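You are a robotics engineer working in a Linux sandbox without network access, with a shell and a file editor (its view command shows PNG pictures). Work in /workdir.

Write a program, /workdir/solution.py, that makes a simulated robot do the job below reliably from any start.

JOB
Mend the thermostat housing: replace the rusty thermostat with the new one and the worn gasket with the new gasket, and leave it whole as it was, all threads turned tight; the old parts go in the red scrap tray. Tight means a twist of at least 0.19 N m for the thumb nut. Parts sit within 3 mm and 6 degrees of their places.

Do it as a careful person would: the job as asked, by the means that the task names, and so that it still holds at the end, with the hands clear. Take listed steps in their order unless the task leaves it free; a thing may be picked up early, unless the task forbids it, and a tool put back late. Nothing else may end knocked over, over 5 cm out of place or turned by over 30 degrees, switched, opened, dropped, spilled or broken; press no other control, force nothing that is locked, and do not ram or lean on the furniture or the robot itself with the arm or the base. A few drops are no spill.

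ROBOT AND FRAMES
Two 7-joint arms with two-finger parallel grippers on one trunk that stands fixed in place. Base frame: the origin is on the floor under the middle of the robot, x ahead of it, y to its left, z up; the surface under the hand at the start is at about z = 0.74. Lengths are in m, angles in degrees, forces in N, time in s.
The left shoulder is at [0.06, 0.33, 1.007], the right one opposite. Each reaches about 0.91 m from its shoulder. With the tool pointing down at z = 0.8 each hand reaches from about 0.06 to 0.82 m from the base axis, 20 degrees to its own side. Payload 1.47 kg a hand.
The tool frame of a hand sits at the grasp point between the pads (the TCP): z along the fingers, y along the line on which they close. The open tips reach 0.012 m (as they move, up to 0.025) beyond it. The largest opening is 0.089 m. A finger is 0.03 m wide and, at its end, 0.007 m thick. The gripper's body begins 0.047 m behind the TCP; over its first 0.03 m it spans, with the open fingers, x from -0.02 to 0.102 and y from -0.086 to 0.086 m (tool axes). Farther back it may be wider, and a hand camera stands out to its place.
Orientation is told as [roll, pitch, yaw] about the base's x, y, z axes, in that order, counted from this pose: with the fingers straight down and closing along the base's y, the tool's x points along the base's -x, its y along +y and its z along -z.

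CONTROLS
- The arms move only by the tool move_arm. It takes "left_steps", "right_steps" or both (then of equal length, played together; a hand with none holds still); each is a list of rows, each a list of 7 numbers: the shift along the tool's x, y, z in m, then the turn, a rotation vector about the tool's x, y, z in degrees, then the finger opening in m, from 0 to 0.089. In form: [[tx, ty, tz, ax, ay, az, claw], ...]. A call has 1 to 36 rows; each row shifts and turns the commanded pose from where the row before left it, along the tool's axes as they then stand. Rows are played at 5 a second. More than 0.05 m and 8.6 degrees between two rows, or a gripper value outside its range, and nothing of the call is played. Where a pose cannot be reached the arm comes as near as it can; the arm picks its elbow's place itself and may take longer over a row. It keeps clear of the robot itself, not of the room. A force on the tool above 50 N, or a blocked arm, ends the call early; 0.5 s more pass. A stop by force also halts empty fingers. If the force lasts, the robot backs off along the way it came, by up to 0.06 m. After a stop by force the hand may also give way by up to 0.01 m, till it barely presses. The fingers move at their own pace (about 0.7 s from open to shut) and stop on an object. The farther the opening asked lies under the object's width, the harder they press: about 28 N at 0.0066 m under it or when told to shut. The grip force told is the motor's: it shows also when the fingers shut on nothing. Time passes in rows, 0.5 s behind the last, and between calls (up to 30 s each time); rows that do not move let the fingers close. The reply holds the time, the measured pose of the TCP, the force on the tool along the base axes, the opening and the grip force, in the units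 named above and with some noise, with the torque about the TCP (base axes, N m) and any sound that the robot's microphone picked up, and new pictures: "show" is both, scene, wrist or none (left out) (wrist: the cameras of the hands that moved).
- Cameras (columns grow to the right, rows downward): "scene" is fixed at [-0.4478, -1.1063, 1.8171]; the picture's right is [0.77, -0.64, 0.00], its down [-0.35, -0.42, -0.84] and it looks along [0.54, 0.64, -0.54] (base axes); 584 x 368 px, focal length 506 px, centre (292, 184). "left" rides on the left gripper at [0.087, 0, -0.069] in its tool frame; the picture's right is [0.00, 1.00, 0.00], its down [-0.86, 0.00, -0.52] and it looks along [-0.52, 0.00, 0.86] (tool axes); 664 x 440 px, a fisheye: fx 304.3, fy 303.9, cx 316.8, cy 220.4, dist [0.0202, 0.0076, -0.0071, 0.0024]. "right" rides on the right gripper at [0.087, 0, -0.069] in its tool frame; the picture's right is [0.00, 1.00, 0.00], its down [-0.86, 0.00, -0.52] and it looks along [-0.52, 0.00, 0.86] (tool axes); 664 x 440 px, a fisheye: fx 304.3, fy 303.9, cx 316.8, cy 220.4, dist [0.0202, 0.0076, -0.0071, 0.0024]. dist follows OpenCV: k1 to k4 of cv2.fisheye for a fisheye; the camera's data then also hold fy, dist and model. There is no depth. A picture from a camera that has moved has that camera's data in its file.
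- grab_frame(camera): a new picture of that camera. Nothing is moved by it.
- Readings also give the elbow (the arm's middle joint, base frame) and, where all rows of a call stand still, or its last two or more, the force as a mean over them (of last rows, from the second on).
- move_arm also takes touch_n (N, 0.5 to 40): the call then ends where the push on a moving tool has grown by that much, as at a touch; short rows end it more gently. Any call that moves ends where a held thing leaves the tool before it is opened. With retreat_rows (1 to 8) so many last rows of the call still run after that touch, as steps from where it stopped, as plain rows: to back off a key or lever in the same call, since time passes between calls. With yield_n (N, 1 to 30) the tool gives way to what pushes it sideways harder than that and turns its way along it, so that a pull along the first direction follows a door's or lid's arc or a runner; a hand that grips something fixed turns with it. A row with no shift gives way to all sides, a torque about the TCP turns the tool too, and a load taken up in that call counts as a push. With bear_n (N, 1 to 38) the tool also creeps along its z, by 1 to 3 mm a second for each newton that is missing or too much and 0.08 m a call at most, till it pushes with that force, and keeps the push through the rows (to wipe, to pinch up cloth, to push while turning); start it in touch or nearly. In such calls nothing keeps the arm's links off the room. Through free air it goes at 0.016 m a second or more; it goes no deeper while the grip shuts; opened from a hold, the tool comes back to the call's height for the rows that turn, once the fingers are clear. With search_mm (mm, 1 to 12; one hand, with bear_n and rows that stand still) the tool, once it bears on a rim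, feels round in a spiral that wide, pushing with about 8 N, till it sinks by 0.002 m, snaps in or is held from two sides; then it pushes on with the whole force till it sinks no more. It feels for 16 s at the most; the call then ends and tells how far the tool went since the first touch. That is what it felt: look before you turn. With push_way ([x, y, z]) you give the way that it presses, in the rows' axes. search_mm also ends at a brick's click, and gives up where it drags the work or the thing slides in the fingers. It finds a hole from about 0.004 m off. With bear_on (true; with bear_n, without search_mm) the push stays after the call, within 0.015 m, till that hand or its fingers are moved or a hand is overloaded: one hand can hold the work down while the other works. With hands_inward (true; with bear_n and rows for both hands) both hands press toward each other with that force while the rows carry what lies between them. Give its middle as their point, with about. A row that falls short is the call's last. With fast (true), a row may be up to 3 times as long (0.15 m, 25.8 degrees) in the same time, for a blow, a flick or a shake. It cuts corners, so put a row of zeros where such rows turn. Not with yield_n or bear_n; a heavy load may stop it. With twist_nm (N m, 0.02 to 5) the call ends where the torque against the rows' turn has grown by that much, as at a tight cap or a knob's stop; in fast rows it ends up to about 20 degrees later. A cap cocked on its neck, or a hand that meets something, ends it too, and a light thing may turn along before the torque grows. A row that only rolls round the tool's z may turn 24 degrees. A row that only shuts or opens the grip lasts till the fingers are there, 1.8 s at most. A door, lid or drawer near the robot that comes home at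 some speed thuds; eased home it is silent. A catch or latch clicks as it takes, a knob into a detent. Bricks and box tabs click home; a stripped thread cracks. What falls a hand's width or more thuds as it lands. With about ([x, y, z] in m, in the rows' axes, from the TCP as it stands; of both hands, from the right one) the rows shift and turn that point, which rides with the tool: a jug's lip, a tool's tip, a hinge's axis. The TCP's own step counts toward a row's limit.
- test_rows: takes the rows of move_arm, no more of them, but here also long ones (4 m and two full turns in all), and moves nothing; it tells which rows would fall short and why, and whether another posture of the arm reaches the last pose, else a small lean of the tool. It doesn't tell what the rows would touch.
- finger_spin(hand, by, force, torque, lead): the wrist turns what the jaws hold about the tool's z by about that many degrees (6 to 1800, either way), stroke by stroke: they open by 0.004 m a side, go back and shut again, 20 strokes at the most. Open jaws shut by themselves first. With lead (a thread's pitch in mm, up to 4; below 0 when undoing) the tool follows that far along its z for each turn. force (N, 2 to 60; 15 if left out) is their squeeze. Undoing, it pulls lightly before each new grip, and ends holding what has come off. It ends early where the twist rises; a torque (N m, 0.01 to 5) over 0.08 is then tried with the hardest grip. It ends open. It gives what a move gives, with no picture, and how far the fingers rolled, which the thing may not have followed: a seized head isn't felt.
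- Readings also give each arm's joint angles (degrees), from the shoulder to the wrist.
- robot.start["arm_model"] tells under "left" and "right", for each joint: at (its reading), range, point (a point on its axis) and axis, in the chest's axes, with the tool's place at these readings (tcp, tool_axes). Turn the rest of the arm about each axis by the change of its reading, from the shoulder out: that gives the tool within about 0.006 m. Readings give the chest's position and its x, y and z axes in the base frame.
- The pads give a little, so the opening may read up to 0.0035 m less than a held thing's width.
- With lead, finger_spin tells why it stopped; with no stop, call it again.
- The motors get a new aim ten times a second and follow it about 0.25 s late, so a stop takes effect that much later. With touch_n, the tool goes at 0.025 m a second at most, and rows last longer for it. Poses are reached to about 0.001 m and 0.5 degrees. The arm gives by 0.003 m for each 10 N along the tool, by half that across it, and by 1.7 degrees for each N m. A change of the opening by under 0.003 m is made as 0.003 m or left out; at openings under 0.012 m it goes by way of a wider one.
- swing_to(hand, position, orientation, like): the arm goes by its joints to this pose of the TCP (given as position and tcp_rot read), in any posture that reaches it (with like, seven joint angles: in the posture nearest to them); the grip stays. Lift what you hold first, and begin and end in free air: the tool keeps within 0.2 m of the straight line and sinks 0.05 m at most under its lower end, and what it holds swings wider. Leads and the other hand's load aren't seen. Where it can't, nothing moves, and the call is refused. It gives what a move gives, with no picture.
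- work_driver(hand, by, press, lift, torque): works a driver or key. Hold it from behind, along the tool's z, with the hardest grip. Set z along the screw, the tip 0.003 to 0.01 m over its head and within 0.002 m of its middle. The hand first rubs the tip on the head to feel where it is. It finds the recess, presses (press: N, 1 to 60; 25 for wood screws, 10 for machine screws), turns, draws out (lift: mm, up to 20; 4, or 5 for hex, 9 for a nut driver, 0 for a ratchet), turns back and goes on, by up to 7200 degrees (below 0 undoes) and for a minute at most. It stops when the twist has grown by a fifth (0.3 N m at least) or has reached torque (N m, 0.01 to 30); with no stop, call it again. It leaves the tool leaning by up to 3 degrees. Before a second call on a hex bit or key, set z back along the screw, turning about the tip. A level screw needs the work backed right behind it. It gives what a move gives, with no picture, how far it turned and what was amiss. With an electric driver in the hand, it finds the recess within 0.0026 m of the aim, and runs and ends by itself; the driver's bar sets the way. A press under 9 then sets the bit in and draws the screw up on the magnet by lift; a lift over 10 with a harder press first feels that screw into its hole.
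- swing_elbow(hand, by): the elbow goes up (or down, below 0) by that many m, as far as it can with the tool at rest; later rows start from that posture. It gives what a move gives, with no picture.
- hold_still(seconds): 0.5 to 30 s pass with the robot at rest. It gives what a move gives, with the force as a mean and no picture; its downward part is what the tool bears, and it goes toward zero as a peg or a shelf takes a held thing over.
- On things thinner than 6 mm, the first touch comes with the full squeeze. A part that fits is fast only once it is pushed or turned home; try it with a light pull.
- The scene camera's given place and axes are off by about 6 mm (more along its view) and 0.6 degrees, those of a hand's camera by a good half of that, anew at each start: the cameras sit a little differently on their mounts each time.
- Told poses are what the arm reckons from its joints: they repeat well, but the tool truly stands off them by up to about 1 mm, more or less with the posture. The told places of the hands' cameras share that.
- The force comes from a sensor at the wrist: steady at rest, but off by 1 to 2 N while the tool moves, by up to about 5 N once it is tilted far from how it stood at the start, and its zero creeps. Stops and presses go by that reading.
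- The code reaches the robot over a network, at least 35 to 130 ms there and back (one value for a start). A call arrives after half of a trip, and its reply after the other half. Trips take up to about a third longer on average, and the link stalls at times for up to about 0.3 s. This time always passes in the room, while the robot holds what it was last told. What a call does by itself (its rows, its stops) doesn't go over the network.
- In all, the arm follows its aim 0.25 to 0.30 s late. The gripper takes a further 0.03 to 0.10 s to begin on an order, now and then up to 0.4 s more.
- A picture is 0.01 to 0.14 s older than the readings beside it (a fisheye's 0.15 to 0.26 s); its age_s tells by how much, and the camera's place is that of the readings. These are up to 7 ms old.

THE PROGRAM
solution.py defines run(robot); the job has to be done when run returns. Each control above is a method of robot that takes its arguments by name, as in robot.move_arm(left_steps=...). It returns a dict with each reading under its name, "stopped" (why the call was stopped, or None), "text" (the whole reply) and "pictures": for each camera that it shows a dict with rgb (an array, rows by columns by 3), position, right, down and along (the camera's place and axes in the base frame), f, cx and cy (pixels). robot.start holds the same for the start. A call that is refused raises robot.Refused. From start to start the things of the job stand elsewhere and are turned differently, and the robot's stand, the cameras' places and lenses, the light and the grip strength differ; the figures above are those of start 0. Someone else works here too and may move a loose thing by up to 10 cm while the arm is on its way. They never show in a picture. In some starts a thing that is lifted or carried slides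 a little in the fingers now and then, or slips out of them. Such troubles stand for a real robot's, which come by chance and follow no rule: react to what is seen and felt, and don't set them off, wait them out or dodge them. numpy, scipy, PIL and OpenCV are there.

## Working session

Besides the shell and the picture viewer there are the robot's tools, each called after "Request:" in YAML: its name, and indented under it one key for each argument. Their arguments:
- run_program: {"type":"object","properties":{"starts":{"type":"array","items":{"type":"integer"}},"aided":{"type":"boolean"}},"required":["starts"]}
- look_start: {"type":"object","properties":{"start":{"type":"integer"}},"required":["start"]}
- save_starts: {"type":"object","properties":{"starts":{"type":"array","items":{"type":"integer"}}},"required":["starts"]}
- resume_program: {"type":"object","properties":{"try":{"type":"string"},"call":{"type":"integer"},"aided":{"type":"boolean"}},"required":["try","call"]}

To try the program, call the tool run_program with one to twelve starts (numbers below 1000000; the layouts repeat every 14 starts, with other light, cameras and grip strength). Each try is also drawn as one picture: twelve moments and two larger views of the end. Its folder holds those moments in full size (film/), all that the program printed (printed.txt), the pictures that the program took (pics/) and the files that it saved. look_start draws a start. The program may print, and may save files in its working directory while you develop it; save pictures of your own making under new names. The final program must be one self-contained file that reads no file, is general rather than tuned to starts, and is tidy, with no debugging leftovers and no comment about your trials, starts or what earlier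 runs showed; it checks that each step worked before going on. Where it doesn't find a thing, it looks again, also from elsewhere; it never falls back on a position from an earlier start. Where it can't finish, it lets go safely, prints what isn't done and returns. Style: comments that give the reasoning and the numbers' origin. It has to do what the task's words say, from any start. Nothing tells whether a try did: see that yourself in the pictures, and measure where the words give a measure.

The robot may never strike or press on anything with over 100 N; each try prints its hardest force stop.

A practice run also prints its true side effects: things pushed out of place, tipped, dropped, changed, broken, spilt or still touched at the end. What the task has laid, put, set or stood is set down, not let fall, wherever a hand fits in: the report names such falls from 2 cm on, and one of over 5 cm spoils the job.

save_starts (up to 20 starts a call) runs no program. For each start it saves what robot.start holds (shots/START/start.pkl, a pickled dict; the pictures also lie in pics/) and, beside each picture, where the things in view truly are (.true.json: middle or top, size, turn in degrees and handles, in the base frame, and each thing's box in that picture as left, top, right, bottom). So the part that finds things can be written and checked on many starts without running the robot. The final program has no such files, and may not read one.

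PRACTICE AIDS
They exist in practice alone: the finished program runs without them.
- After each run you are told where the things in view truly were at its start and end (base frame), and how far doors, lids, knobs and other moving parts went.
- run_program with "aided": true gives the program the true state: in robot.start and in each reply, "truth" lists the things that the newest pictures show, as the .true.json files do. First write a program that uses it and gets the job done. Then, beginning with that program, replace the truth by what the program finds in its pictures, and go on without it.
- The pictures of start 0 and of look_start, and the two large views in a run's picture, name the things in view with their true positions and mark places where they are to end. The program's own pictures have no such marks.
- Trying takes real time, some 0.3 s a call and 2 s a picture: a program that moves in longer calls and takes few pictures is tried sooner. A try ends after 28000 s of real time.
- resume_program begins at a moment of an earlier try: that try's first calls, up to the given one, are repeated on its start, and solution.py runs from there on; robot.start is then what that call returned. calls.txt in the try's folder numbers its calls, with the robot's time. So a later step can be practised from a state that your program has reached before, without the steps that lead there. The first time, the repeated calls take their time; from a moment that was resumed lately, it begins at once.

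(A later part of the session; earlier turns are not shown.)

```bash
cd /workdir/dev/src && cat 40_bench* 45_moves*
```

```text
# ---------------------------------------------------------------------------
# What is known of the bench
# ---------------------------------------------------------------------------

CELL = 0.01
CLUTTER = 0.033  # the other things that lie about are no higher than this
ASKEW = spread_of(5, 5, 12, 12)


def score(fit):
    return np.sqrt(fit.quality * fit.likeness)


class Bench:
    """Where the things of the job are, and where the bench top is bare."""

    def __init__(self):
        self.housing = Thing("housing", HOUSING, "black", 180, 8, spread_of(8, 0, 0, 5), 0.4)
        self.leaflet = Thing("leaflet", LEAFLET, "grey", 360, 8, spread_of(20, 0, 0, 5), 0.5)
        # It faces the robot from the back of the bench; the floor in front is as grey as it is.
        self.leaflet.rests, self.leaflet.beyond = [spun(yaw) for yaw in range(-60, 61, 8)], 0.5
        self.tray = Thing("scrap tray", TRAY, "red", 180, 8, spread_of(8, 0, 0, 5), 0.6, TRAY_WALLS)
        self.nuts, self.outlet = [Nut(1), Nut(-1)], Outlet()
        self.old_gasket, self.new_gasket = Gasket("worn gasket", "rust"), Gasket("new gasket", "blue")
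        self.old_thermostat = Thermostat("rusty thermostat", "rust", "rust")
        self.new_thermostat = Thermostat("new thermostat", "grey", "brass")
        self.things = [self.housing, self.leaflet, self.tray, *self.nuts, self.outlet,
                       self.old_gasket, self.new_gasket, self.old_thermostat, self.new_thermostat]
        # A map of all that the arms reach: 1 is bare, 0 is taken, 0.5 has not been seen.
        xs, ys = np.meshgrid(np.arange(0.15, 1.05, CELL), np.arange(-0.9, 0.9, CELL), indexing="ij")
        self.cells = np.stack([xs, ys, np.full_like(xs, BENCH)], -1)
        self.bare = np.full(xs.shape, 0.5)

    def others(self, *but):
        return [(thing.body, thing.frame) for thing in self.things if thing.frame is not None and thing not in but]

    def cell_of(self, points):
        index = np.round((points - self.cells[0, 0])[..., :2] / CELL).astype(np.int32)
        return np.clip(index, 0, np.array(self.bare.shape, np.int32) - 1)

    def note(self, view):
        """Enter a picture in the map. Far off, low things hide too much behind them."""
        pixels = view.project(self.cells)
        sight = view.camera()[:3, 3] - self.cells
        seen = (sample(view.clear, pixels) > 0.99) & (unit(sight)[..., 2] > 0.5)
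        seen[seen] = ~hidden(self.cells[seen], view, self.others())
        self.bare[seen] = sample(view.colours["bench"], pixels)[seen]

    def clutter_under(self, points):
        """Of the points that are low enough to meet clutter, the share that is not over bare bench."""
        low = points[points[:, 2] < BENCH + CLUTTER]
        return 1 - self.bare[tuple(self.cell_of(low).T)].mean() if len(low) else 0

    def room_for(self, part):
        """For each cell, the gap that the part would have all round if it stood there."""
        free = (self.bare > 0.7).astype(np.uint8)
        for shape, frame in self.others(part):
            cv2.fillConvexPoly(free, cv2.convexHull(self.cell_of(carry_points(frame, shape.points))[:, ::-1].copy()), 0)
        radius = np.linalg.norm(part.shape.points[:, :2], axis=1).max()
        return (cv2.distanceTransform(free, cv2.DIST_L2, 5) - 1) * CELL - radius

    def spots(self, part, near):
        """Bare places for a part, the nearest first; a gap of 5 cm for the fingers is worth a detour."""
        room = self.room_for(part)
        cost = np.linalg.norm((self.cells - near)[..., :2], axis=-1) + 4 * np.maximum(0.05 - room, 0)
        cost[room < 0.012] = np.inf
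        while np.isfinite(cost.min()):
            spot = self.cells[np.unravel_index(cost.argmin(), cost.shape)]
            cost[np.linalg.norm(self.cells - spot, axis=-1) < 0.03] = np.inf
            yield spot

    def best_fit(self, thing, frames, views, spread, about=None):
        covers = self.others(thing)
        fits = [refine(thing.shape, frame, views, spread, covers, about) for frame in frames]
        return max(fits, key=score, default=Fit(None, 0, 0))

    def guesses(self, thing, rests, view, middle, reach):
        xs, ys = (max(middle[0] - reach, thing.beyond), middle[0] + reach), (middle[1] - reach, middle[1] + reach)
        return scan(thing.shape, thing.colour, rests, view, xs, ys, self.others(thing))

    def fit_upright(self, thing, views, middle, reach):
        frames = [settle(thing.shape, frame, [view], thing.spread, self.others(thing)) for view in views
                  for frame in self.guesses(thing, thing.rests, view, middle, reach)]
        return self.best_fit(thing, frames, views, thing.spread)

    def fit_askew(self, part, frames, views):
        for spread in (ASKEW, ASKEW / 2):
            frames = [settle(part.shape, frame, views, spread, self.others(part)) for frame in frames]
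        return self.best_fit(part, frames, views, ASKEW / 2)

    def fit_fallen(self, part, views, middle, reach):
        """A part that fell may lie any way round, on the bench or on top of the housing."""
        frames = [frame for view in views for rests in (part.rests, part.fallen_rests())
                  for frame in self.guesses(part, rests, view, middle, reach)]
        frames += [shifted(self.seat_of(part), Z * height * MM) for height in (0, 5, 10, 15, 20)]
        return self.fit_askew(part, frames, views)

    def search(self, thing, views, middle=(0.6, 0), reach=0.7):
        """Look for a thing all over the pictures; True if it was found."""
        fit = self.fit_upright(thing, views, middle, reach)
        if score(fit) >= thing.bar:
            thing.frame = fit.frame
        return score(fit) >= thing.bar

    def track(self, thing, view, spread=None, about=None):
        """Find a thing again at or near its known pose; True if it is there.

        Most likely it is just where it should be. That reading is given up only for
        a clearly better one, and it needs less proof."""
        spread = thing.spread if spread is None else spread
        near = self.best_fit(thing, [thing.frame], [view], spread * (0.4, 0.4, 0.4, 0.1, 0.1, 0.4), about)
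        rough = settle(thing.shape, thing.frame, [view], spread, self.others(thing), about)
        far = self.best_fit(thing, [thing.frame, rough], [view], spread, about)
        fit, bar = (near, 0.6 * thing.bar) if score(near) > score(far) - 0.04 else (far, 0.8 * thing.bar)
        if score(fit) >= bar:
            thing.frame = fit.frame
        return score(fit) >= bar

    def confirm(self, thing, view, spread=None):
        """Check a loose thing in a fresh picture. Someone may have moved it by up to 10 cm."""
        if not (self.track(thing, view, spread) or self.search(thing, [view], thing.middle(), 0.14)):
            thing.lose()
            raise Mishap(f"the {thing.name} is not where it was")

    def assemble(self, frame):
        """Note the housing as it is at first, with the old parts in it."""
        self.housing.frame = frame
        for part in (*self.nuts, self.outlet, self.old_gasket, self.old_thermostat):
            part.frame = self.seat_of(part)

    def seat_of(self, part):
        return self.housing.frame @ part.seat

    def seated(self, part):
        """In its place, to a little less than the job's 3 mm and 6 degrees."""
        if part.frame is None:
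            return False
        middle = pose(part.shape.middle)
        misses = [apart(part.frame @ middle, seat @ middle) for seat in part.alike(self.seat_of(part))]
        return any(shift < 2 * MM and (angle < 4 or isinstance(part, Nut)) for shift, angle in misses)

    def laid_aside(self, part):
        return part.frame is not None and part.underside(part.frame) < BENCH + 0.02

    def in_tray(self, part):
        if part.frame is None or self.tray.frame is None:
            return False
        points = carry_points(inverse(self.tray.frame) @ part.frame, part.shape.points)
        return np.all(np.abs(points[:, :2]) < (0.112, 0.077)) and points[:, 2].min() < 0.012


# ---------------------------------------------------------------------------
# Getting about: which hand, which grip, which way
# ---------------------------------------------------------------------------

HOVER = 0.055  # the hand looks from this far off; a carried part then clears the clutter
OVERHEAD = 1.08  # at this height of the TCP the hand clears the leaflet, the tallest thing

Way = namedtuple("Way", "hand grip source goal")


def rise(part, frame):
    """How far a part goes straight up from a pose: off the housing, till it is 2 cm over the 86 mm studs."""
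    height = part.underside(frame) - BENCH
    return HOVER if height < 0.02 else max(0.106 - height, 0.02)


class Mover:
    """Moves one hand at a time, while the other waits at its side."""

    def __init__(self, robot):
        self.robot, self.bench = robot, Bench()
        readings = dict(robot.start)
        self.hands = [Hand(robot, name, readings) for name in ("left", "right")]
        self.hand = self.hands[0]

    def gap_at(self, tool, opening, floor, part=None, held=None):
        """The least gap of the gripper, and of a part that it holds, to the known things and to a level floor."""
        bodies = [(gripper(opening), tool)] + ([] if held is None else [(part.shape, tool @ held)])
        others = self.bench.others(part)
        return min(min(clearance(shape, frame, others), carry_points(frame, shape.points)[:, 2].min() - floor)
                   for shape, frame in bodies)

    def strain(self, hand, tools, before):
        """How awkward a short path is for an arm that comes from the joint angles `before`.

        It is inf if the path is out of reach or needs the wrist rewound on the way."""
        postures = [hand.arm.posture(tool) for tool in tools]
        if any(joints is None for joints in postures) or np.ptp(postures, axis=0).max() > 40:
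            return np.inf
        joints = np.array(postures)
        return (max(np.abs(joints[:, 6]).max() - 145, 0) / 15 + max(60 - joints[:, 3].min(), 0) / 10
                + np.abs(joints[0] - before).max() / 200)

    def effort(self, hand, grip, part, frame, before):
        """The cost of taking or leaving a part at a pose; inf if that cannot be done."""
        tool = grip.poses(part, frame)[0]
        body = carry_points(tool, BODY.wire)
        if body[:, 2].min() < BENCH + 8 * MM or self.bench.clutter_under(body) > 0.1:
            return np.inf
        cost = self.strain(hand, [tool, lifted(tool, HOVER), shifted(tool, Z * rise(part, frame))], before)
        if cost == np.inf or self.gap_at(tool, grip.opening, BENCH, part) < MM:
            return np.inf
        tips = carry_points(tool, np.vstack(finger_boxes(grip.opening)[::4]))
        return cost + 3 * self.bench.clutter_under(tips)

    def easiest(self, hand, grip, part, frames, source=None):
        before = hand.read("joint angles") if source is None else hand.arm.posture(grip.poses(part, source)[0])
        costs = [self.effort(hand, grip, part, frame, before) for frame in frames]
        return frames[np.argmin(costs)] if min(costs, default=np.inf) < np.inf else None

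    def plan(self, part, frame, places, grips):
        """A hand and one of grips that take a part from frame to the first of places that they can.

        Each place is a list of poses that serve equally well."""
        hands = sorted(self.hands, key=lambda hand: hand is not self.hand)
        starts = [(hand, grip, self.easiest(hand, grip, part, part.alike(frame)))
                  for grip in grips for hand in hands]
        starts = [start for start in starts if start[2] is not None]
        for goals in places if starts else []:
            for hand, grip, source in starts:
                goal = self.easiest(hand, grip, part, goals, source)
                if goal is not None:
                    return Way(hand, grip, source, goal)
        return None

    def raised(self, tool, height):
        """A pose at that height over tool, drawn in toward the shoulder as far as the reach asks."""
        inward = unit((self.hand.arm.shoulder - tool[:3, 3]) * (1, 1, 0))
        poses = [shifted(tool, Z * max(height - tool[2, 3], 0) + inward * by) for by in np.arange(0, 0.2, 0.02)]
        return next((above for above in poses if self.hand.arm.posture(above) is not None), tool)

    def headroom(self, tool):
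        """The gap that the hand, with what it holds, would have to everything at this pose."""
        hand = self.hand
        if hand.part:
            return self.gap_at(tool, hand.grip.opening, BENCH + CLUTTER, hand.part, hand.held)
        return self.gap_at(tool, hand.opening, BENCH + CLUTTER)

    def passable(self, postures):
        """Whether swings through these postures keep 1 cm from all things, or nearly as much as the two ends do."""
        def gap(joints):
            return self.headroom(self.hand.arm.chain(joints)[0])

        least = max(min(0.012, gap(postures[0]), gap(postures[-1])) - 2 * MM, 2 * MM)
        return all(gap(a + (b - a) * share) > least for a, b in zip(postures, postures[1:])
                   for share in np.linspace(0, 1, int(np.abs(b - a).max() / 2.5) + 3)[1:])

    def get_clear(self):
        """Rise straight up until the hand is free to swing."""
        hand = self.hand
        lift = next((by for by in np.arange(0, 0.12, 0.005) if self.headroom(shifted(hand.aim, Z * by)) > 8 * MM), 0)
        if lift and hand.feel(Z * lift, 5 * MM, 15):
            raise Mishap("the hand is caught on something")

    def travel(self, goal):
        """Swing to a pose by the lowest clear route: what slips then has not far to fall."""
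        hand = self.hand
        self.get_clear()
        routes = [[goal]]
        for height in np.arange(min(hand.aim[2, 3], goal[2, 3]) + 0.03, OVERHEAD + 0.06, 0.03):
            first, last = self.raised(hand.aim, height), self.raised(goal, height)
            routes += [[last, goal], [first, goal], [first, last, goal]]
        for route in routes:
            postures = [hand.arm.posture(tool) for tool in route]
            if all(joints is not None for joints in postures) and self.passable([hand.read("joint angles")] + postures):
                for tool, joints in zip(route, postures):
                    hand.swing(tool, joints)
                return
        raise Mishap("there is no clear way for the hand")

    def park(self):
        side = self.hand.arm.side
        self.travel(tool_down((0.30, 0.46 * side, OVERHEAD), 90 * side))

    def use(self, hand):
        if hand is not self.hand:
            self.park()
            self.hand = hand

    def look(self):
        view = self.hand.look()
        self.bench.note(view)
        return view

    def viewpoint(self, hand, point, distance, sides):
        """A pose with the fingers pointing at a point, leaning outward no more than the reach asks.

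        sides are the yaws to choose from; at 0 the camera is toward the shoulder."""
        out = unit((point - hand.arm.shoulder) * (1, 1, 0))
        heading = np.degrees(np.arctan2(out[1], out[0]))
        for lean in (0, 12, 24, 36, 48):
            for side in sides:
                axes = turn(np.cross(out, Z) * lean) @ turn(Z * (heading + side)) @ DOWN
                tool = backed(pose(point, axes), distance)
                if hand.arm.posture(tool) is not None and self.gap_at(tool, WIDE, BENCH + CLUTTER) > 0.015:
                    return tool
        return None
```

```bash
cd /workdir/dev/src && cat 50_job* 90_run*; cd ..; cat mk.sh build.sh devtail.py fake.py mkres.py lg.sh e1.py
```

```text
# ---------------------------------------------------------------------------
# Handling parts
# ---------------------------------------------------------------------------

PITCH = 1.25 * MM
# Where a part that missed is tried next, in mm from where it was seen to belong.
OFFSETS = [(0, 0), (0, 0), *ring(1.1, corners=4)]


class Mechanic(Mover):
    def study_housing(self):
        """Fix the housing's pose and this hand's camera together, from two opposite sides."""
        hand, bench = self.hand, self.bench
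        hand.set_opening(WIDE)
        views, finger_views = [], []
        for side in (1, -1):
            tool = self.viewpoint(hand, bench.housing.frame[:3, 3] + Z * 0.06, 0.16, side * np.array([90, 60, 120, 30]))
            if tool is not None:
                self.travel(tool)
                views.append(self.look())
                finger_views.append(hand.view(None))
        covers, spread = bench.others(bench.housing), spread_of(4, 0.5, 0.1, 1)
        rough = settle(HOUSING, bench.housing.frame, views, spread, covers)
        fit = refine(HOUSING, rough, views, spread, covers, finger_views=finger_views)
        if score(fit) < bench.housing.bar:
            raise Trouble("the housing does not look as it should from near by")
        self.place_housing(fit.frame)
        hand.housing = fit.frame
        return views

    def place_housing(self, frame):
        """A better pose for the housing carries the parts in it along."""
        bench = self.bench
        for part in bench.things[3:]:
            if bench.seated(part) and part is not self.hand.part:
                part.frame = frame @ inverse(bench.housing.frame) @ part.frame
        bench.housing.frame = frame

    def take_over(self, hand):
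        self.use(hand)
        if hand.housing is None:
            self.study_housing()
        self.place_housing(hand.housing)

    def find(self, thing):
        """Look for a thing from ever farther off where it was last."""
        grid = [np.array([x, y, BENCH]) for x in (0.4, 0.62) for y in (-0.5, -0.25, 0, 0.25, 0.5)]
        last = grid[2] if thing.last is None else np.array([*thing.last[:2], BENCH])
        grid.sort(key=lambda point: np.linalg.norm(point - last))
        stations = [] if thing.last is None else [(last, 0.24, (side, side * 1.5, side / 2)) for side in (90, -90)]
        for point, distance, sides in stations + [(point, OVERHEAD - BENCH, (30, -30)) for point in grid]:
            hands = sorted(self.hands, key=lambda hand: np.linalg.norm(point - hand.arm.shoulder) - 0.1 * (hand is self.hand))
            tool = self.viewpoint(hands[0], point, distance, sides)
            if tool is not None:
                self.use(hands[0])
                self.hand.set_opening(WIDE)
                self.travel(tool)
                if self.bench.search(thing, [self.look()], point, 0.4):
                    return
        raise Trouble(f"the {thing.name} is nowhere to be seen")

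    def take_hold(self, part, way):
        """Shut the fingers on a part; gives its pose in the hand."""
        self.take_over(way.hand)
        hand, bench, grip = self.hand, self.bench, way.grip
        part.frame = way.source
        hand.set_opening(grip.opening)
        self.travel(backed(grip.poses(part, way.source)[0], HOVER))
        bench.confirm(part, self.look())
        shift, angle = apart(part.frame, way.source)
        if shift > 0.015 or angle > 15:
            raise Mishap("it has been moved")
        tool, held = grip.poses(part, part.frame)
        hand.home_in(backed(tool, HOVER))
        down = tool[:3, 2]
        if hand.feel(down * (HOVER - 0.01), 5 * MM, 5) or hand.feel(down * 0.01, 2 * MM, 3):
            if np.linalg.norm((hand.tool() - tool)[:3, 3]) > 3 * MM:
                raise Mishap("something is in the way of the fingers")
        hand.grip = grip
        hand.set_opening(grip.width - 0.01)  # this far under its width, a part gets the full squeeze
        if not hand.gripping():
            raise Mishap("the fingers missed it")
        return held

    def pick(self, part, way):
        held, hand = self.take_hold(part, way), way.hand
        if isinstance(part, Nut) and part.threaded:
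            self.unscrew(part)
        hand.part, hand.held = part, held
        part.frame = hand.tool() @ hand.held
        if hand.feel(Z * rise(part, part.frame), 4 * MM, 15):
            raise Mishap("it is caught on something")

    def check_hold(self, view):
        """See how the part sits in the fingers now. It can slide and swing in the plane of the pads."""
        hand = self.hand
        pads = hand.tool() @ pose(Z * 0.017)
        spread = np.array([2 * MM, 0.5 * MM, 2 * MM, 1, 4, 0 if isinstance(hand.part, Nut) else 1]) + 1e-9
        if not (self.bench.track(hand.part, view, spread, pads) or self.bench.track(hand.part, view, 4 * spread, pads)):
            raise Mishap("it sits badly in the fingers")
        hand.held = inverse(hand.tool()) @ hand.part.frame

    def tool_for(self, frame, height):
        return shifted(frame, Z * height) @ inverse(self.hand.held)

    def let_go(self):
        hand = self.hand
        hand.part = None
        hand.set_opening(hand.grip.opening)
        hand.feel(-hand.aim[:3, 2] * HOVER, 5 * MM, 8)

    def set_down(self, part, goal, base=None):
        """Stand the held part at goal, on the bench or in a base that may have been moved meanwhile."""
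        hand, bench = self.hand, self.bench
        for _ in range(3):
            self.travel(self.tool_for(goal, HOVER))
            view = self.look()
            self.check_hold(view)
            if not base:
                break
            before = base.frame
            bench.confirm(base, view)
            base.frame = min(base.alike(base.frame), key=lambda frame: apart(frame, before)[1])
            goal = base.frame @ inverse(before) @ goal
            if apart(base.frame, before)[0] < 0.01:
                break
        hand.go(self.tool_for(goal, HOVER))
        if not hand.feel(-Z * (HOVER - 0.008), 5 * MM, 5):
            hand.feel(-Z * 0.014, 1.5 * MM, 2.5)
        if part.frame[2, 3] - goal[2, 3] > 6 * MM:
            hand.feel(Z * 0.04, 5 * MM, 15)
            bench.bare[tuple(bench.cell_of(goal[:3, 3]))] = 0
            raise Mishap("something lies where it was to go")
        self.let_go()
        part.frame = pose((*part.frame[:2, 3], goal[2, 3]), goal[:3, :3])
        bench.confirm(part, self.look())

    def line_up(self, part, goal, offset):
        """Hold the part just over its way in, judging part and housing by the same picture."""
        hand, bench = self.hand, self.bench
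        seat = inverse(bench.housing.frame) @ goal
        view = self.look()
        self.check_hold(view)
        housing = bench.best_fit(bench.housing, [hand.housing], [view], spread_of(0.3, 0.1, 0, 0.1)).frame
        goal = shifted(housing @ seat, np.array([*offset, 0]) * MM)
        hand.home_in(self.tool_for(goal, part.mouth + 4 * MM))
        return goal

    def approach(self, part, goal):
        """Bring the held part over the studs, then straight down to just over its way in.

        It gives the seat as this arm reckons it, turned like goal."""
        goal = min(part.alike(self.bench.seat_of(part)), key=lambda seat: apart(seat, goal)[1])
        self.travel(self.tool_for(goal, rise(part, goal)))
        self.check_hold(self.look())
        self.hand.go(self.tool_for(goal, rise(part, goal)))
        self.hand.feel((self.tool_for(goal, part.mouth + 5 * MM) - self.hand.aim)[:3, 3], 4 * MM, 4)
        return goal

    def insert(self, part, goal):
        hand = self.hand
        goal = self.approach(part, goal)
        for tries, offset in enumerate(OFFSETS):
            self.line_up(part, goal, offset)
            hand.feel(-Z * (part.mouth + 8 * MM), 1.2 * MM, 3)
            # A part that hangs askew touches early though it is in. After two misses
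            # it is let go even so, and the picture tells.
            if part.frame[2, 3] - goal[2, 3] < (1.8 if tries < 2 else 4) * MM:
                self.let_go()
                part.frame = goal
                self.bench.confirm(part, self.look(), spread_of(2, 0.3, 0, 2))
                return
            hand.go(shifted(hand.aim, Z * (goal[2, 3] + part.mouth + 5 * MM - part.frame[2, 3])))
        raise Mishap("it does not go in")

    # -- the thumb nuts --

    def over_stud(self, nut):
        """The pose for turning a nut: so high that the gripper's body passes over the spout."""
        axes = self.hand.aim[:3, :3]
        return pose(self.bench.seat_of(nut)[:3, 3] + Z * 48.5 * MM, turn(swing_between(axes[:, 2], -Z)) @ axes)

    def regrip(self, nut, way, squeeze):
        """Open, wind the wrist back for a whole stroke and take the nut again; gives the force at rest."""
        hand = self.hand
        hand.set_opening(hand.grip.opening)
        lift = 5 * MM
        hand.play(hand.rows_to(backed(self.over_stud(nut), lift)) + roll_rows(-way * hand.roll_room(-way))
                  + [(0, 0, lift, 0, 0, 0), STILL, STILL])
        unloaded = hand.read("mean force")[2]
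        hand.set_opening(hand.grip.width - squeeze)
        if not hand.gripping():
            raise Trouble(f"the {nut.name} is not on its stud")
        return unloaded

    def holds_on(self, rows, unloaded):
        """Play rows, then pull by 3 mm. A thread answers with 4 to 10 N, a free nut with its weight."""
        hand = self.hand
        hand.play(rows + [(0, 0, -3 * MM, 0, 0, 0), STILL, STILL, STILL])
        return unloaded - hand.read("mean force")[2] > 2

    def unscrew(self, nut):
        hand = self.hand
        nut.tight = False
        # The thread is some 7 turns long, and a stroke nearly one.
        for _ in range(14):
            unloaded = self.regrip(nut, -1, 0.01)
            if not self.holds_on(roll_rows(-hand.roll_room(-1), PITCH), unloaded):
                nut.threaded = False
                return
            hand.play([(0, 0, 3 * MM, 0, 0, 0)])
        raise Trouble(f"the {nut.name} does not come off")

    def screw_on(self, nut, goal):
        hand = self.hand
        # It arrives with the wrist wound back, so that the first stroke is a long one.
        goal = min(nut.alike(goal), key=lambda frame: abs(hand.arm.roll_room(
            hand.arm.posture(self.tool_for(frame, rise(nut, frame))), -1) - 15))
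        goal = self.approach(nut, goal)
        for offset in OFFSETS:
            aim = self.line_up(nut, goal, offset)
            hand.play([STILL, STILL])
            unloaded = hand.read("mean force")[2]
            hand.feel(-Z * 10 * MM, MM, 3)
            rows, tool = [], shifted(hand.aim, -Z * 1.5 * MM)
            # The turn is about the stud, even if the nut sits a little askew in the fingers.
            step = inverse(tool) @ nudged(tool, np.array([0, 0, -PITCH * 8 / 360, 0, 0, -8]), pose(aim[:3, 3]))
            rows = hand.rows_to(tool) + [(*step[:3, 3], *turn_vector(step[:3, :3]))] * 29
            if self.holds_on(rows + [(0, 0, -1.5 * MM, 0, 0, 0)], unloaded):
                hand.play([(0, 0, 3 * MM, 0, 0, 0)])
                hand.part, nut.threaded = None, True
                return self.run_down(nut)
            hand.go(shifted(hand.aim, Z * 4 * MM))
            hand.play(roll_rows(-232))
            hand.go(self.tool_for(goal, nut.mouth + 5 * MM))
        raise Mishap("its thread does not catch")

    def run_down(self, nut):
        hand = self.hand
        for _ in range(14):
            self.regrip(nut, 1, 3 * MM)
            if hand.play(roll_rows(hand.roll_room(1), PITCH), twist_nm=0.2):
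                break
        else:
            raise Trouble(f"the {nut.name} does not come down")
        nut.frame = self.bench.seat_of(nut)
        self.tighten(nut)
        self.let_go()

    def tighten(self, nut):
        """Turn on until the twist is well over the job's 0.19 N m.

        The pads slip at 0.25 to 0.3 N m, which guards the thread. The twist falls
        off a little as soon as the wrist stands, so a reading then errs on the safe side."""
        hand = self.hand
        self.regrip(nut, 1, 0.01)
        unloaded = hand.read("torque")[2]
        for _ in range(6):
            stopped = hand.play([(0, 0, 0, 0, 0, 4)] * 8, twist_nm=0.3)
            if stopped or hand.read("torque")[2] - unloaded > 0.22:
                nut.tight = True
                return


# ---------------------------------------------------------------------------
# The job
# ---------------------------------------------------------------------------

class Job(Mechanic):
    def survey(self):
        """Find the things of the job, the big ones first, as they hide or mimic the small ones."""
        bench, views = self.bench, []
        for hand in self.hands:
            align_camera(hand.view(None))
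            views.append(hand.view(WIDE))
        self.hand = self.hands[1]
        for thing in (bench.leaflet, bench.housing):
            if not bench.search(thing, views):
                self.find(thing)
        bench.assemble(bench.housing.frame)
        for thing in (bench.tray, bench.new_gasket, bench.new_thermostat):
            bench.search(thing, views)
        for view in views:
            bench.note(view)
        self.use(self.hands[0])
        views = self.study_housing()
        # The housing is the same both ways round; the outlet has to go back with its spout as it is.
        seats = [frame @ bench.outlet.seat for frame in bench.housing.alike(bench.housing.frame)]
        seat = bench.best_fit(bench.outlet, seats, views, spread_of(1, 0, 0, 0.5)).frame
        self.hand.housing = min(bench.housing.alike(bench.housing.frame), key=lambda frame: apart(frame, seat)[1])
        bench.assemble(self.hand.housing)

    def bench_places(self, part, near=None):
        """Bare places, by default in front of the housing, where both hands reach best; each nut on its side."""
        if near is None:
            housing = self.bench.housing.middle()
            near = housing - X * 0.17 + 2.3 * (self.bench.seat_of(part)[:3, 3] - housing)
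        return ([spun(yaw, spot) for yaw in range(0, 360, 15)] for spot in self.bench.spots(part, near))

    def bring(self, part, places, put, done, square=False):
        """Take a part to one of places() and put it there, until done(part).

        Where no hand can do it in one go, the part is set down on the way and taken anew."""
        for _ in range(10):
            try:
                for thing in (part, self.bench.tray):
                    if thing.frame is None:
                        self.find(thing)
                if done(part):
                    return
                way = self.plan(part, part.frame, places(), square)
                stop = way or self.plan(part, part.frame, (
                    [frame for frame in frames if self.plan(part, frame, places(), square)]
                    for frames in self.bench_places(part)))
                if not stop:
                    raise Trouble(f"the {part.name} is out of reach")
                self.pick(part, stop)
                if way:
                    put(part, way.goal)
                else:
                    self.set_down(part, stop.goal)
            except Mishap as mishap:
                print(f"{part.name}: {mishap}; trying again")
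                self.free_hand()
        if not done(part):
            raise Trouble(f"the {part.name} could not be brought to its place")

    def free_hand(self):
        """After a mishap: set down what is held, or else draw the open fingers back."""
        hand = self.hand
        for _ in range(3):
            if not hand.part:
                break
            part = hand.part
            goals = (self.easiest(hand, hand.grip, part, frames) for frames in self.bench_places(part, part.middle()))
            try:
                return self.set_down(part, next(goal for goal in goals if goal is not None))
            except Mishap:
                pass
        if hand.grip and self.gap_at(hand.tool(), hand.grip.opening, BENCH + CLUTTER) < 0.01:
            self.let_go()

    def lay_aside(self, part):
        self.bring(part, lambda: self.bench_places(part), self.set_down, self.bench.laid_aside, square=True)

    def scrap(self, part):
        bench = self.bench

        def places():
            # The gasket goes to one end of the tray, which leaves the other to the thermostat.
            xs, ys, stride = ((-28, 28), (-7, 0, 7), 90) if isinstance(part, Gasket) else ((-70, 70), (-30, 0, 30), 30)
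            frames = [bench.tray.frame @ spun(yaw, np.array([x, y, 4]) * MM)
                      for x in xs for y in ys for yaw in range(0, 360, stride)]
            return [[frame for frame in frames if clearance(part.shape, frame, bench.others(part)) > 5 * MM]]

        self.bring(part, places, lambda part, goal: self.set_down(part, goal, bench.tray), bench.in_tray)

    def install(self, part):
        bench = self.bench
        self.bring(part, lambda: [part.alike(bench.seat_of(part))],
                   self.screw_on if isinstance(part, Nut) else self.insert, bench.seated, square=True)

    def check_nut(self, nut):
        """Try a nut again: the gasket settles under the second one."""
        nut.tight = False
        for _ in range(3):
            try:
                way = self.plan(nut, nut.frame, [nut.alike(nut.frame)], square=True)
                self.take_hold(nut, way)
                self.tighten(nut)
                return self.let_go()
            except Mishap as mishap:
                print(f"{nut.name}: {mishap}; trying again")
                self.free_hand()

    def mend(self):
        bench = self.bench
        self.survey()
        for part in (*bench.nuts, bench.outlet):
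            self.lay_aside(part)
        for part in (bench.old_gasket, bench.old_thermostat):
            self.scrap(part)
        for part in (bench.new_thermostat, bench.new_gasket, bench.outlet, *bench.nuts):
            self.install(part)
        self.check_nut(bench.nuts[0])
        self.park()


def run(robot):
    Job(robot).mend()
#!/bin/bash
cd /workdir/dev; ./build.sh; cat lib.py devtail.py $1 > ../solution.py; cd ..; python3 -c "import solution"
#!/bin/bash
cd /workdir/dev; cat src/[0-9]*.py > lib.py


# ===== development only =====
import pickle,time,traceback
np.set_printoptions(suppress=True,precision=2,linewidth=220)
_LOG=[None]
def log(*a):
    if _LOG[0] is None: _LOG[0]=open('log.txt','w',buffering=1)
    print(*a,file=_LOG[0])
class Spy:
    def __init__(s,robot):
        s.r=robot; s.start=robot.start; s.Refused=robot.Refused; s.rd=dict(robot.start); s.n=0; s.T={}; s.truth=robot.start.get('truth') or []; s.job=None
    def __getattr__(s,name):
        f=getattr(s.r,name)
        def g(**kw):
            try: rep=f(**kw)
            except s.Refused as e: log('REFUSED',name,e); raise
            s.n+=1; s.rd.update(rep)
            if rep.get('truth') is not None: s.truth=rep['truth']
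            h=kw.get('hand') or ('left' if 'left_steps' in kw else 'right' if 'right_steps' in kw else s.job.hand.name)
            rows=np.array(kw.get(h+'_steps',np.zeros((0,7))))
            o=' '.join(f'{k}={v}' for k,v in kw.items() if not k.endswith('steps') and k not in('hand','position','orientation','like'))
            d='%dr d%s a%s' %(len(rows),(rows[:,:3].sum(0)*1e3).round(1),rows[:,3:6].sum(0).round(1)) if len(rows) else name
            log('  %3d %6.1f %s %s %s -> %s rot%s w%.1f F%s%s T%.2f J7 %.0f %s'%(s.n,rep['t'],h[0],d,o,(np.array(rep[h+'_position'])*1e3).round(1),np.array(rep[h+'_tcp_rot']),rep[h+'_width']*1e3,np.array(rep[h+'_force']),
                ' m%.1f'%rep[h+'_mean force'][2] if h+'_mean force' in rep else '',rep[h+'_torque'][2],rep[h+'_joint angles'][6],('STOP '+rep['stopped'][:90]) if rep['stopped'] else ''))
            for l in rep['text'].split('\n'):
                if any(w in l.lower() for w in('sound','heard','thud','click','crack','short','could not')): log('      TEXT',l[:200])
            for c,pic in (rep.get('pictures') or {}).items():
                if c!='scene' and kw.get('show'):
                    hd=s.job.hand
                    pickle.dump({'pic':pic,'truth':rep.get('truth'),'rd':{k:v for k,v in s.rd.items() if k not in('pictures','arm_model','truth')},'mount':(hd.mount.place,hd.mount.change),
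                                 'frames':{t.name:t.frame for t in s.job.bench.things},'held':(hd.part.name,hd.held) if hd.part else None},open(f'{s.n:03d}{c[0]}.pkl','wb'))
            return rep
        return g
def describe(thing,frame):
    if frame is None: return 'None'
    c=carry_points(frame,thing.shape.middle); N={'housing':'worn gasket','leaflet':'thermostat leaflet','scrap tray':'red scrap tray'}.get(thing.name,'thumb nut' if 'nut' in thing.name else thing.name)
    ts=[t for t in SPY.truth if t['name']==N and 'centre' in t]; t=min(ts,key=lambda t:np.linalg.norm(c-t['centre']),default=None)
    return '%s yaw %.1f tilt %.1f'%((c*1e3).round(1),np.degrees(np.arctan2(frame[1,0],frame[0,0])),angle_between(frame[:3,2],Z))+(' | truth-est %s yaw %.0f tilt %.0f'%(((t['centre']-c)*1e3).round(1),t['yaw']+90,t['tilt']) if t else '')
def trace(cls,name,after=None):
    f=getattr(cls,name)
    def g(self,*a,**k):
        if not after: log(name.upper(),*[x.name for x in a if isinstance(x,Thing)],*[(x.hand.name,[g is x.grip for g in a[0].grips].index(True)) for x in a if isinstance(x,Way)])
        try: r=f(self,*a,**k)
        except Trouble as e:
            if not hasattr(e,'told'): e.told=1; log('!!!',type(e).__name__,name,e)
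            raise
        if after: after(self,r,*a,**k)
        return r
    setattr(cls,name,g)
trace(Bench,'best_fit',lambda s,r,thing,*a,**k:log('      fit %s q%.2f l%.2f s%.2f'%(thing.name,r.quality,r.likeness,score(r)),describe(thing,r.frame)))
trace(Mechanic,'study_housing',lambda s,r:log('      study',s.hand.name,s.hand.mount.change*[1e3,1e3,1e3,1,1,1],describe(s.bench.housing,s.hand.housing)))
trace(Mechanic,'check_hold',lambda s,r,v:log('      held',(s.hand.held[:3,3]*1e3).round(1),turn_vector(s.hand.held[:3,:3]@s.hand.grip.flat[:3,:3]).round(1),'nominal',(inverse(s.hand.grip.flat)[:3,3]*1e3).round(1)))
for _n in('pick','set_down','insert','screw_on','unscrew','run_down','tighten','find','check_nut','free_hand','line_up','park'): trace(Job,_n)
_Job=Job
def Job(robot):
    job=_Job(robot); robot.job=job; return job
_run=run
def run(robot):
    global SPY
    SPY=Spy(robot); t0=time.time()
    try: _run(SPY)
    except Exception: print(traceback.format_exc()[-1500:]); log(traceback.format_exc())
    log('END real %.0f cpu %.0f'%(time.time()-t0,time.process_time()))
from dv import *
import lib,traceback
class Fake:
    Refused=ValueError
    def __init__(s,i): s.start=pickle.load(open(f'/workdir/shots/{i}/start.pkl','rb'))
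LOG=[]
def setread(h,tool,q=None):
    if q is None:
        q=h.arm.posture(tool)
        if q is None: LOG.append('   !! no posture %s'%tool[:3,3].round(3)); q=h.read('joint angles')
    h.readings[h.name+'_position']=tool[:3,3].copy(); h.readings[h.name+'_tcp_rot']=Rotation.from_matrix(tool[:3,:3]@DOWN).as_euler('xyz',degrees=True); h.readings[h.name+'_joint angles']=q
    h.readings[h.name+'_mean force']=np.zeros(3); h.readings[h.name+'_torque']=np.array([0,0,.3]); h.readings[h.name+'_width']=h.opening
def call(h,control,**o):
    if control=='swing_to':
        setread(h,pose(o['position'],rot(o['orientation'])),np.array(o['like'])); LOG.append('   swing %s %s J7 %.0f J4 %.0f'%(h.name,np.round(o['position'],3),o['like'][6],o['like'][3]))
    else: setread(h,h.aim)
    if h.part: h.part.frame=h.tool()@h.held
    return 'twist_nm' in o
def patch():
    Hand.call=call; Hand.gripping=lambda h:True; Hand.look=lambda h:None
    Mover.look=lambda s:None; Bench.track=lambda *a,**k:True
    Bench.best_fit=lambda s,t,f,*a,**k:Fit(f[0],1,1)
    def study(s):
        for side in(1,-1):
            t=s.viewpoint(s.hand,s.bench.housing.frame[:3,3]+Z*.06,.16,side*np.array([90,60,120,30]))
            if t is None: LOG.append('   !! no viewpoint')
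            else: s.hand.opening=WIDE; s.travel(t)
        s.hand.housing=s.bench.housing.frame
    Mechanic.study_housing=study
    def holds(s,rows,u): s.hand.play(rows); return s.hand.part is not None
    Mechanic.holds_on=holds
def surveyed(i):
    f=f'/tmp/sv{i}.pkl'; job=Job(Fake(i))
    try: fr,job.bench.bare=pickle.load(open(f,'rb'))
    except FileNotFoundError:
        job.use=lambda h:None; job.study_housing=lambda:[job.hands[0].view(WIDE)]; job.survey(); del job.use,job.study_housing; job.bench.assemble(min(job.bench.housing.alike(job.bench.housing.frame),key=lambda f:apart(f,np.eye(4))[1])); fr=[t.frame for t in job.bench.things]; pickle.dump((fr,job.bench.bare),open(f,'wb'))
    for t,x in zip(job.bench.things,fr): t.frame=x
    return job
if __name__=='__main__':
    jobs={int(i):surveyed(int(i)) for i in sys.argv[2:]}; patch()
    op=Mechanic.pick
    def pick(s,part,way):
        LOG.append(' %s: %s grip %d from %s to %s'%(part.name,way.hand.name,[g is way.grip for g in part.grips].index(True),way.source[:3,3].round(3),way.goal[:3,3].round(3))); return op(s,part,way)
    Mechanic.pick=pick
    for i,job in jobs.items():
        LOG.clear(); t0=time.time()
        def sv(): job.hand=job.hands[1]; job.take_over(job.hands[0])
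        job.survey=sv
        try: job.mend(); r='ok'
        except Exception as e: r=repr(e) if isinstance(e,Trouble) else traceback.format_exc()
        print('start',i,r,'%.1fs'%(time.time()-t0),'swings',sum('swing' in l for l in LOG))
        for l in LOG:
            if sys.argv[1]=='2' or '!!' in l or (sys.argv[1]=='1' and 'swing' not in l): print(l)
"""mkres.py RUN_startN CALL script.py : solution.py = library + tracer + the job's state at that call + script(job)"""
import os,subprocess
subprocess.run('/workdir/dev/build.sh',cwd='/workdir/dev',shell=True)
from dv import *
import base64,zlib
run,call,script=sys.argv[1],int(sys.argv[2]),sys.argv[3]
st=int(run.split('start')[1]); chain=[(run,call)]
while os.path.exists(f'/workdir/runs/{chain[0][0]}/parent'): 
    p=open(f'/workdir/runs/{chain[0][0]}/parent').read().split(); chain.insert(0,(p[0],int(p[1])))
s=pickle.load(open(f'/workdir/shots/{st}/start.pkl','rb'))
b=Bench(); mounts={}; housing={'left':None,'right':None}; vs=calibrated_start(st)
for v in vs: mounts[v.h]=v.mount.change
views=[lj(n) for r,c in chain for n in names(r+'/[0-9]*') if int(n.split('/')[1][:-1])<=c]
for t in b.things: t.frame=views[0].frames.get(t.name)
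for v in vs: b.note(v)
for v in views:
    for t in b.things: t.frame=v.frames.get(t.name)
    b.note(v); mounts[v.h]=v.mount.change; housing[v.h]=v.frames['housing']
nxt=[n for n in names(run+'/[0-9]*') if int(n.split('/')[1][:-1])>call]
frames=lj(nxt[0]).frames if nxt and len(sys.argv)>4 else v.frames
start={k:x for k,x in s.items() if k not in('pictures','text','truth')}; start['pictures']={h:{'position':list(s['pictures'][h]['position'])} for h in('left','right')}
state=dict(start=start,mounts=mounts,housing=housing,frames=frames,bare=(b.bare*255).astype(np.uint8),hand=v.h,call=call)
blob=base64.b64encode(zlib.compress(pickle.dumps(state))).decode()
tail='''
import base64,zlib
STATE=pickle.loads(zlib.decompress(base64.b64decode(%r)))
def _run(robot):
    now=robot.start; robot.start=STATE['start']; robot.n=STATE['call']; job=Job(robot); b=job.bench; b.bare=STATE['bare']/255
    for t in b.things: t.frame=STATE['frames'].get(t.name)
    for h in job.hands:
        h.readings.update(now); h.mount.change=STATE['mounts'][h.name]; h.housing=STATE['housing'][h.name]; h.aim=h.tool(); h.opening=round(float(h.read('width')),3)
        if h.name==STATE['hand']: job.hand=h
    for n in b.nuts: n.threaded=n.tight=b.seated(n)
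    open('parent','w').write(%r)
    script(job,b)
'''%(blob,f'{run} {call}')
open('/workdir/solution.py','w').write(open('/workdir/dev/lib.py').read()+open('/workdir/dev/devtail.py').read()+tail+open(script).read())
#!/bin/bash
# summary of a log: only headings, fits and stops
grep -E "^[A-Z!]|fit |held|study|TEXT|STOP" /workdir/runs/$1/log.txt | sed -E 's/ rot\[[^]]*\]//; s/ a\[[^]]*\]//; s/STOP stopped in row ([0-9]+) \((left|right) hand\)?/STOP r\1/; s/ +/ /g; s/\[ /[/g; s/truth-est/T/' | cut -c1-${2:-150}
def around(job,point,n=4,dist=0.10):
    job.hand.set_opening(WIDE)
    for side in (0,90,-90,150)[:n]:
        tool=job.viewpoint(job.hand,np.array(point),dist,(side,side*0.8+10))
        if tool is not None: job.travel(tool); job.look()
def truth_of(name,near):
    return min([t for t in SPY.truth if t['name']==name and 'centre' in t],key=lambda t:np.linalg.norm(np.array(t['centre'])-near))
def drop(job,part,lean,height):
    way=job.plan(part,part.frame,[part.alike(part.frame)],True); job.pick(part,way); h=job.hand
    h.go(shifted(h.aim,Z*height)); h.go(nudged(h.aim,np.array([0,0,0,0,lean,0]),h.aim))
    p=part.middle(); h.part=None; h.set_opening(WIDE); h.play([STILL]*6); part.frame=None; p[2]=BENCH+0.02
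    around(job,p,1,0.2); t=truth_of('thumb nut' if 'nut' in part.name else part.name,p); log('DROPPED',part.name,p,t); around(job,t['centre'],3,0.14)
def script(job,b):
    b.new_thermostat.frame=None
    around(job,[0.472,0.042,0.76])
    drop(job,b.nuts[0],0,0); drop(job,b.nuts[1],-25,0.02); drop(job,b.outlet,-40,0.04)
    # the right gripper seen from the left camera
    l,r=job.hands
    job.park(); job.hand=r
    for yaw,roll in((0,0),(90,0),(-90,0)):
        goal=tool_down((0.42,-0.12,0.92),yaw); job.hand=r; job.travel(goal)
        job.hand=l
        if yaw==0:
            axes=turn(X*-75)@turn(Z*90)@DOWN
            for ax in (axes,turn(X*-75)@turn(Z*-90)@DOWN,turn(X*-75)@DOWN):
                cam=np.array([0.42,0.24,1.03]); tool=pose(cam-ax@np.array([0.087,0,-0.069]),ax); j=l.arm.posture(tool); log(tool[:3,3],j)
                if j is not None: l.swing(tool,j); break
        l.look()
```

```bash
cd /workdir; grep -nE "RUN_DOWN|TIGHTEN|CHECK_NUT|SCREW_ON" runs/017_start1/log.txt; awk '/RUN_DOWN/{c++} c==2' runs/017_start1/log.txt | sed -E 's/ rot\[[^]]*\]//; s/ +/ /g; s/\[ /[/g' | cut -c1-230 | head -70
```

```text
372:SCREW_ON left thumb nut
394:RUN_DOWN left thumb nut
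423:TIGHTEN left thumb nut
442:SCREW_ON right thumb nut
464:RUN_DOWN right thumb nut
489:TIGHTEN right thumb nut
501:CHECK_NUT left thumb nut
515:TIGHTEN left thumb nut
RUN_DOWN right thumb nut
 335 627.9 r 1r d[0. 0. 0.] a[0. 0. 0.] -> [595. -83.8 868.6] w34.4 F[-1. -0.6 -0.6] m-1.2 T0.01 J7 75 
 336 631.3 r 14r d[-0.5 0. 1.7] a[-0.1 0.1 -232.8] -> [594.9 -83.5 866.7] w34.4 F[-0.8 -0.5 -0.6] m-0.7 T-0.01 J7 -142 
 337 632.3 r 1r d[0. 0. 0.] a[0. 0. 0.] -> [594.9 -83.7 866.9] w25.6 F[-2.2 -2.5 -0.1] m-0.3 T0.01 J7 -142 
 338 635.5 r 13r d[0. 0. 1.] a[0. 0. 299.7] twist_nm=0.2 -> [594.7 -83.7 865.9] w25.6 F[-2.9 -3.7 -0.4] T0.02 J7 136 
 339 636.5 r 1r d[0. 0. 0.] a[0. 0. 0.] -> [594.7 -83.2 866.1] w34.4 F[-1.1 -0.6 -0.7] m-0.7 T-0.01 J7 136 
 340 640.5 r 17r d[-0. 0. -1.] a[0. 0. -293.6] -> [595. -82.9 866.5] w34.4 F[-0.9 -0.5 -0.5] m-0.7 T0.00 J7 -136 
 341 641.7 r 1r d[0. 0. 0.] a[0. 0. 0.] -> [594.7 -83.5 866.5] w26.0 F[-2.4 -2.7 0.4] m-0.1 T0.01 J7 -136 
 342 644.9 r 13r d[0. 0. 1.] a[0. 0. 294.2] twist_nm=0.2 -> [594.8 -83.7 865.3] w26.0 F[-2.8 -3.7 -0.6] T0.02 J7 136 
 343 645.9 r 1r d[0. 0. 0.] a[0. 0. 0.] -> [595.2 -83. 865.5] w34.4 F[-0.9 -0.9 -0.7] m-0.8 T-0.01 J7 136 
 344 649.9 r 17r d[-0. 0. -1.] a[0. 0. -294.] -> [595.2 -83.1 866.2] w34.4 F[-0.7 -0.5 -0.4] m-0.6 T0.00 J7 -137 
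 345 651.1 r 1r d[0. 0. 0.] a[0. 0. 0.] -> [594.9 -83.8 866.4] w26.0 F[-2.3 -2.8 -0.1] m-0.1 T0.01 J7 -137 
 346 654.3 r 13r d[0. 0. 1.] a[0. 0. 294.6] twist_nm=0.2 -> [594.9 -83.7 865.5] w26.0 F[-3.2 -3.1 1.6] T0.03 J7 137 
 347 655.7 r 1r d[0. 0. 0.] a[0. 0. 0.] -> [594.9 -83.6 865.5] w33.6 F[-0.9 -0.7 -0.7] m-0.6 T0.01 J7 137 
 348 659.7 r 17r d[-0. 0. -1.] a[0. 0. -294.8] -> [595.1 -83. 866.3] w33.6 F[-0.4 -0.8 -0.6] m-0.7 T0.00 J7 -136 
 349 660.9 r 1r d[0. 0. 0.] a[0. 0. 0.] -> [595. -83.8 866.2] w26.0 F[-2.2 -2.6 0. ] m-0.2 T-0.02 J7 -136 
 350 664.2 r 13r d[0. 0. 1.] a[0. 0. 294.4] twist_nm=0.2 -> [595. -83.6 865.3] w26.0 F[-3.2 -3.5 1.7] T0.02 J7 136 
 351 665.7 r 1r d[0. 0. 0.] a[0. 0. 0.] -> [595. -83.5 865.3] w34.0 F[-0.8 -0.9 -0.5] m-0.6 T0.00 J7 136 
 352 669.7 r 17r d[-0. -0. -1.] a[0. 0. -294.5] -> [595. -83.1 865.8] w34.0 F[-0.9 -1. -0.7] m-0.8 T0.00 J7 -136 
 353 670.9 r 1r d[0. 0. 0.] a[0. 0. 0.] -> [594.8 -83.6 865.8] w26.0 F[-2.3 -3.1 0.3] m-0.1 T-0.02 J7 -136 
 354 674.1 r 13r d[0. 0. 1.] a[0. 0. 294.4] twist_nm=0.2 -> [594.8 -83.7 864.8] w26.0 F[-2.2 -3.8 -0.7] T0.03 J7 136 
 355 675.1 r 1r d[0. 0. 0.] a[0. 0. 0.] -> [595.2 -82.7 864.6] w33.6 F[-1.2 -1. -0.7] m-0.6 T0.00 J7 136 
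 356 679.1 r 17r d[-0. 0. -1.] a[0. 0. -294.3] -> [595.2 -83.3 865.4] w33.6 F[-1.1 -0.8 -0.5] m-0.5 T0.01 J7 -137 
 357 680.3 r 1r d[0. 0. 0.] a[0. 0. 0.] -> [595.3 -83.8 865.7] w26.0 F[-2.6 -3. 0.5] m0.0 T0.01 J7 -137 
 358 682.8 r 13r d[0. 0. 1.] a[0. 0. 294.7] twist_nm=0.2 -> [594.5 -83.4 865. ] w25.6 F[-0.3 -1.4 -0.4] T0.02 J7 37 STOP stopped in row 10 (right hand): the torque grew by the amount asked; the commanded pose is
TIGHTEN right thumb nut
 359 683.8 r 1r d[0. 0. 0.] a[0. 0. 0.] -> [594.7 -83.5 865.5] w33.6 F[-0.3 -1.4 0.5] m0.2 T-0.03 J7 37 
 360 687.0 r 13r d[0.3 0.2 -0.8] a[-0.1 -0.2 -195.1] -> [594.5 -83.8 865.4] w33.6 F[-1.1 -0.8 -0.3] m-0.6 T0.00 J7 -144 
 361 688.0 r 1r d[0. 0. 0.] a[0. 0. 0.] -> [594.6 -83.5 865.5] w26.0 F[-0.6 -0.3 -0.4] m-0.5 T0.00 J7 -144 
 362 690.2 r 8r d[0. 0. 0.] a[0. 0. 32.] twist_nm=0.3 -> [594.7 -83.3 865.4] w26.0 F[-0.9 -0.7 -0.2] T0.02 J7 -114 
 363 692.4 r 8r d[0. 0. 0.] a[0. 0. 32.] twist_nm=0.3 -> [594.9 -83.2 865.3] w26.0 F[1.7 0.8 -0.2] T0.04 J7 -84 
 364 694.6 r 8r d[0. 0. 0.] a[0. 0. 32.] twist_nm=0.3 -> [595.1 -83.4 865.3] w26.0 F[1.4 1.5 -0.4] T0.03 J7 -55 
 365 696.8 r 8r d[0. 0. 0.] a[0. 0. 32.] twist_nm=0.3 -> [595.2 -83.5 865.2] w26.0 F[1.7 0.1 -0.3] T0.03 J7 -25 
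 366 699.0 r 8r d[0. 0. 0.] a[0. 0. 32.] twist_nm=0.3 -> [595.3 -83.7 865.1] w26.0 F[1.9 0. -0.4] T0.02 J7 5 
 367 701.2 r 8r d[0. 0. 0.] a[0. 0. 32.] twist_nm=0.3 -> [595.3 -84. 864.9] w26.0 F[2.1 0.3 -0.6] T0.02 J7 34 
 368 702.2 r 1r d[0. 0. 0.] a[0. 0. 0.] -> [594.2 -83.7 865.8] w33.6 F[-0.9 -0.7 -0.6] m-1.3 T0.01 J7 34 
 369 705.2 r 12r d[0. -0. -55.] a[0. 0. 0.] touch_n=8 -> [594.5 -83.5 920.9] w33.6 F[-1.2 -1. -0.8] T0.00 J7 36 
CHECK_NUT left thumb nut
 370 707.4 r swing_to -> [594.8 -84.2 945.5] w33.6 F[-1. -0.6 -0.5] T-0.01 J7 49 
 371 709.4 r swing_to -> [594.2 23.6 945. ] w33.6 F[-0.7 -0.7 -0.5] T0.00 J7 64 
 372 711.0 r swing_to -> [594.5 23.6 915.3] w33.6 F[-0.9 -1. -0.7] T0.01 J7 64 
 373 711.9 r 1r d[0. 0. 0.] a[0. 0. 0.] show=wrist -> [594.6 23.6 915.3] w33.6 F[-0.7 -0.8 -0.8] m-0.6 T0.00 J7 64 
 fit left thumb nut q0.74 l0.53 s0.63 [594.5 24.3 832.6] yaw 150.1 tilt 0.0 | truth-est [0.5 -0.3 1.4] yaw 175 tilt 0
 fit left thumb nut q0.75 l0.53 s0.63 [594.4 24.4 832.5] yaw 150.1 tilt 0.0 | truth-est [0.6 -0.4 1.5] yaw 175 tilt 0
 374 713.0 r 2r d[-0. -0.1 -0. ] a[0. 0. -0.] -> [594.6 23.6 915.3] w33.6 F[-0.6 -0.9 -0.6] T0.00 J7 64 
 375 714.0 r 2r d[-0.3 -0.4 -0.1] a[0.1 0. 0. ] -> [594.9 24.6 915.2] w33.6 F[-0.6 -0.9 -0.7] T0.00 J7 64 
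 376 715.0 r 2r d[-0.2 0.3 -0.1] a[0.1 0. 0.1] -> [594.1 24.9 915.4] w33.6 F[-1. -0.7 -0.7] T0.00 J7 64 
 377 716.0 r 2r d[0.4 0.2 0. ] a[0.1 0. 0.1] -> [594.9 24.5 915.3] w33.6 F[-0.7 -1. -0.4] T0.01 J7 64 
 378 718.4 r 9r d[0. 0.2 45. ] a[0. 0. 0.] touch_n=5 -> [594.4 24.5 870.5] w33.6 F[-0.8 -0.7 -0.4] T0.00 J7 64 
 379 720.2 r 6r d[0. 0. 10.] a[0. 0. 0.] touch_n=3 -> [594.4 24.3 860. ] w33.6 F[-0.8 -1. -0.1] T0.00 J7 64 
 380 721.2 r 1r d[0. 0. 0.] a[0. 0. 0.] -> [594.5 24.4 860.4] w26.0 F[-0.9 -0.6 -0.4] m-0.2 T0.01 J7 64 
TIGHTEN left thumb nut
 381 722.2 r 1r d[0. 0. 0.] a[0. 0. 0.] -> [594.5 24.4 860.4] w34.4 F[-0.7 -0.9 -0.5] m-0.4 T-0.01 J7 64 
 382 725.6 r 14r d[0.1 -0.2 -5.3] a[-0.3 0. -222. ] -> [594.1 24.8 866.1] w34.4 F[-0.7 -0.7 -0.4] m-0.4 T0.00 J7 -143 
 383 726.6 r 1r d[0. 0. 0.] a[0. 0. 0.] -> [594.2 24. 866.2] w26.0 F[-0.5 -2.9 -0.2] m-0.1 T-0.02 J7 -143 
 384 728.2 r 8r d[0. 0. 0.] a[0. 0. 32.] twist_nm=0.3 -> [594.7 24.2 866.1] w25.6 F[-0.4 -0.9 -0.6] T-0.13 J7 -133 STOP stopped in row 4 (right hand): the torque grew by the amount asked; the commanded pose is 
 385 729.2 r 1r d[0. 0. 0.] a[0. 0. 0.] -> [594.6 24.1 866. ] w34.8 F[-0.8 -0.9 -0.5] m-0.5 T0.01 J7 -134 
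 386 732.2 r 12r d[0. -0. -55.] a[0. 0. 0.] touch_n=8 -> [594.6 24.9 921.6] w34.8 F[-0.7 -0.6 -0.6] T0.00 J7 -135 
PARK
 387 733.8 r swing_to -> [594.9 24.7 951.4] w34.4 F[-0.4 -0.8 -0.5] T0.00 J7 -148 
 388 736.2 r swing_to -> [299.4 -460.2 1080.3] w34.8 F[-0.5 -0.4 -0.1] T0.01 J7 -118 
END real 1088 cpu 22
```

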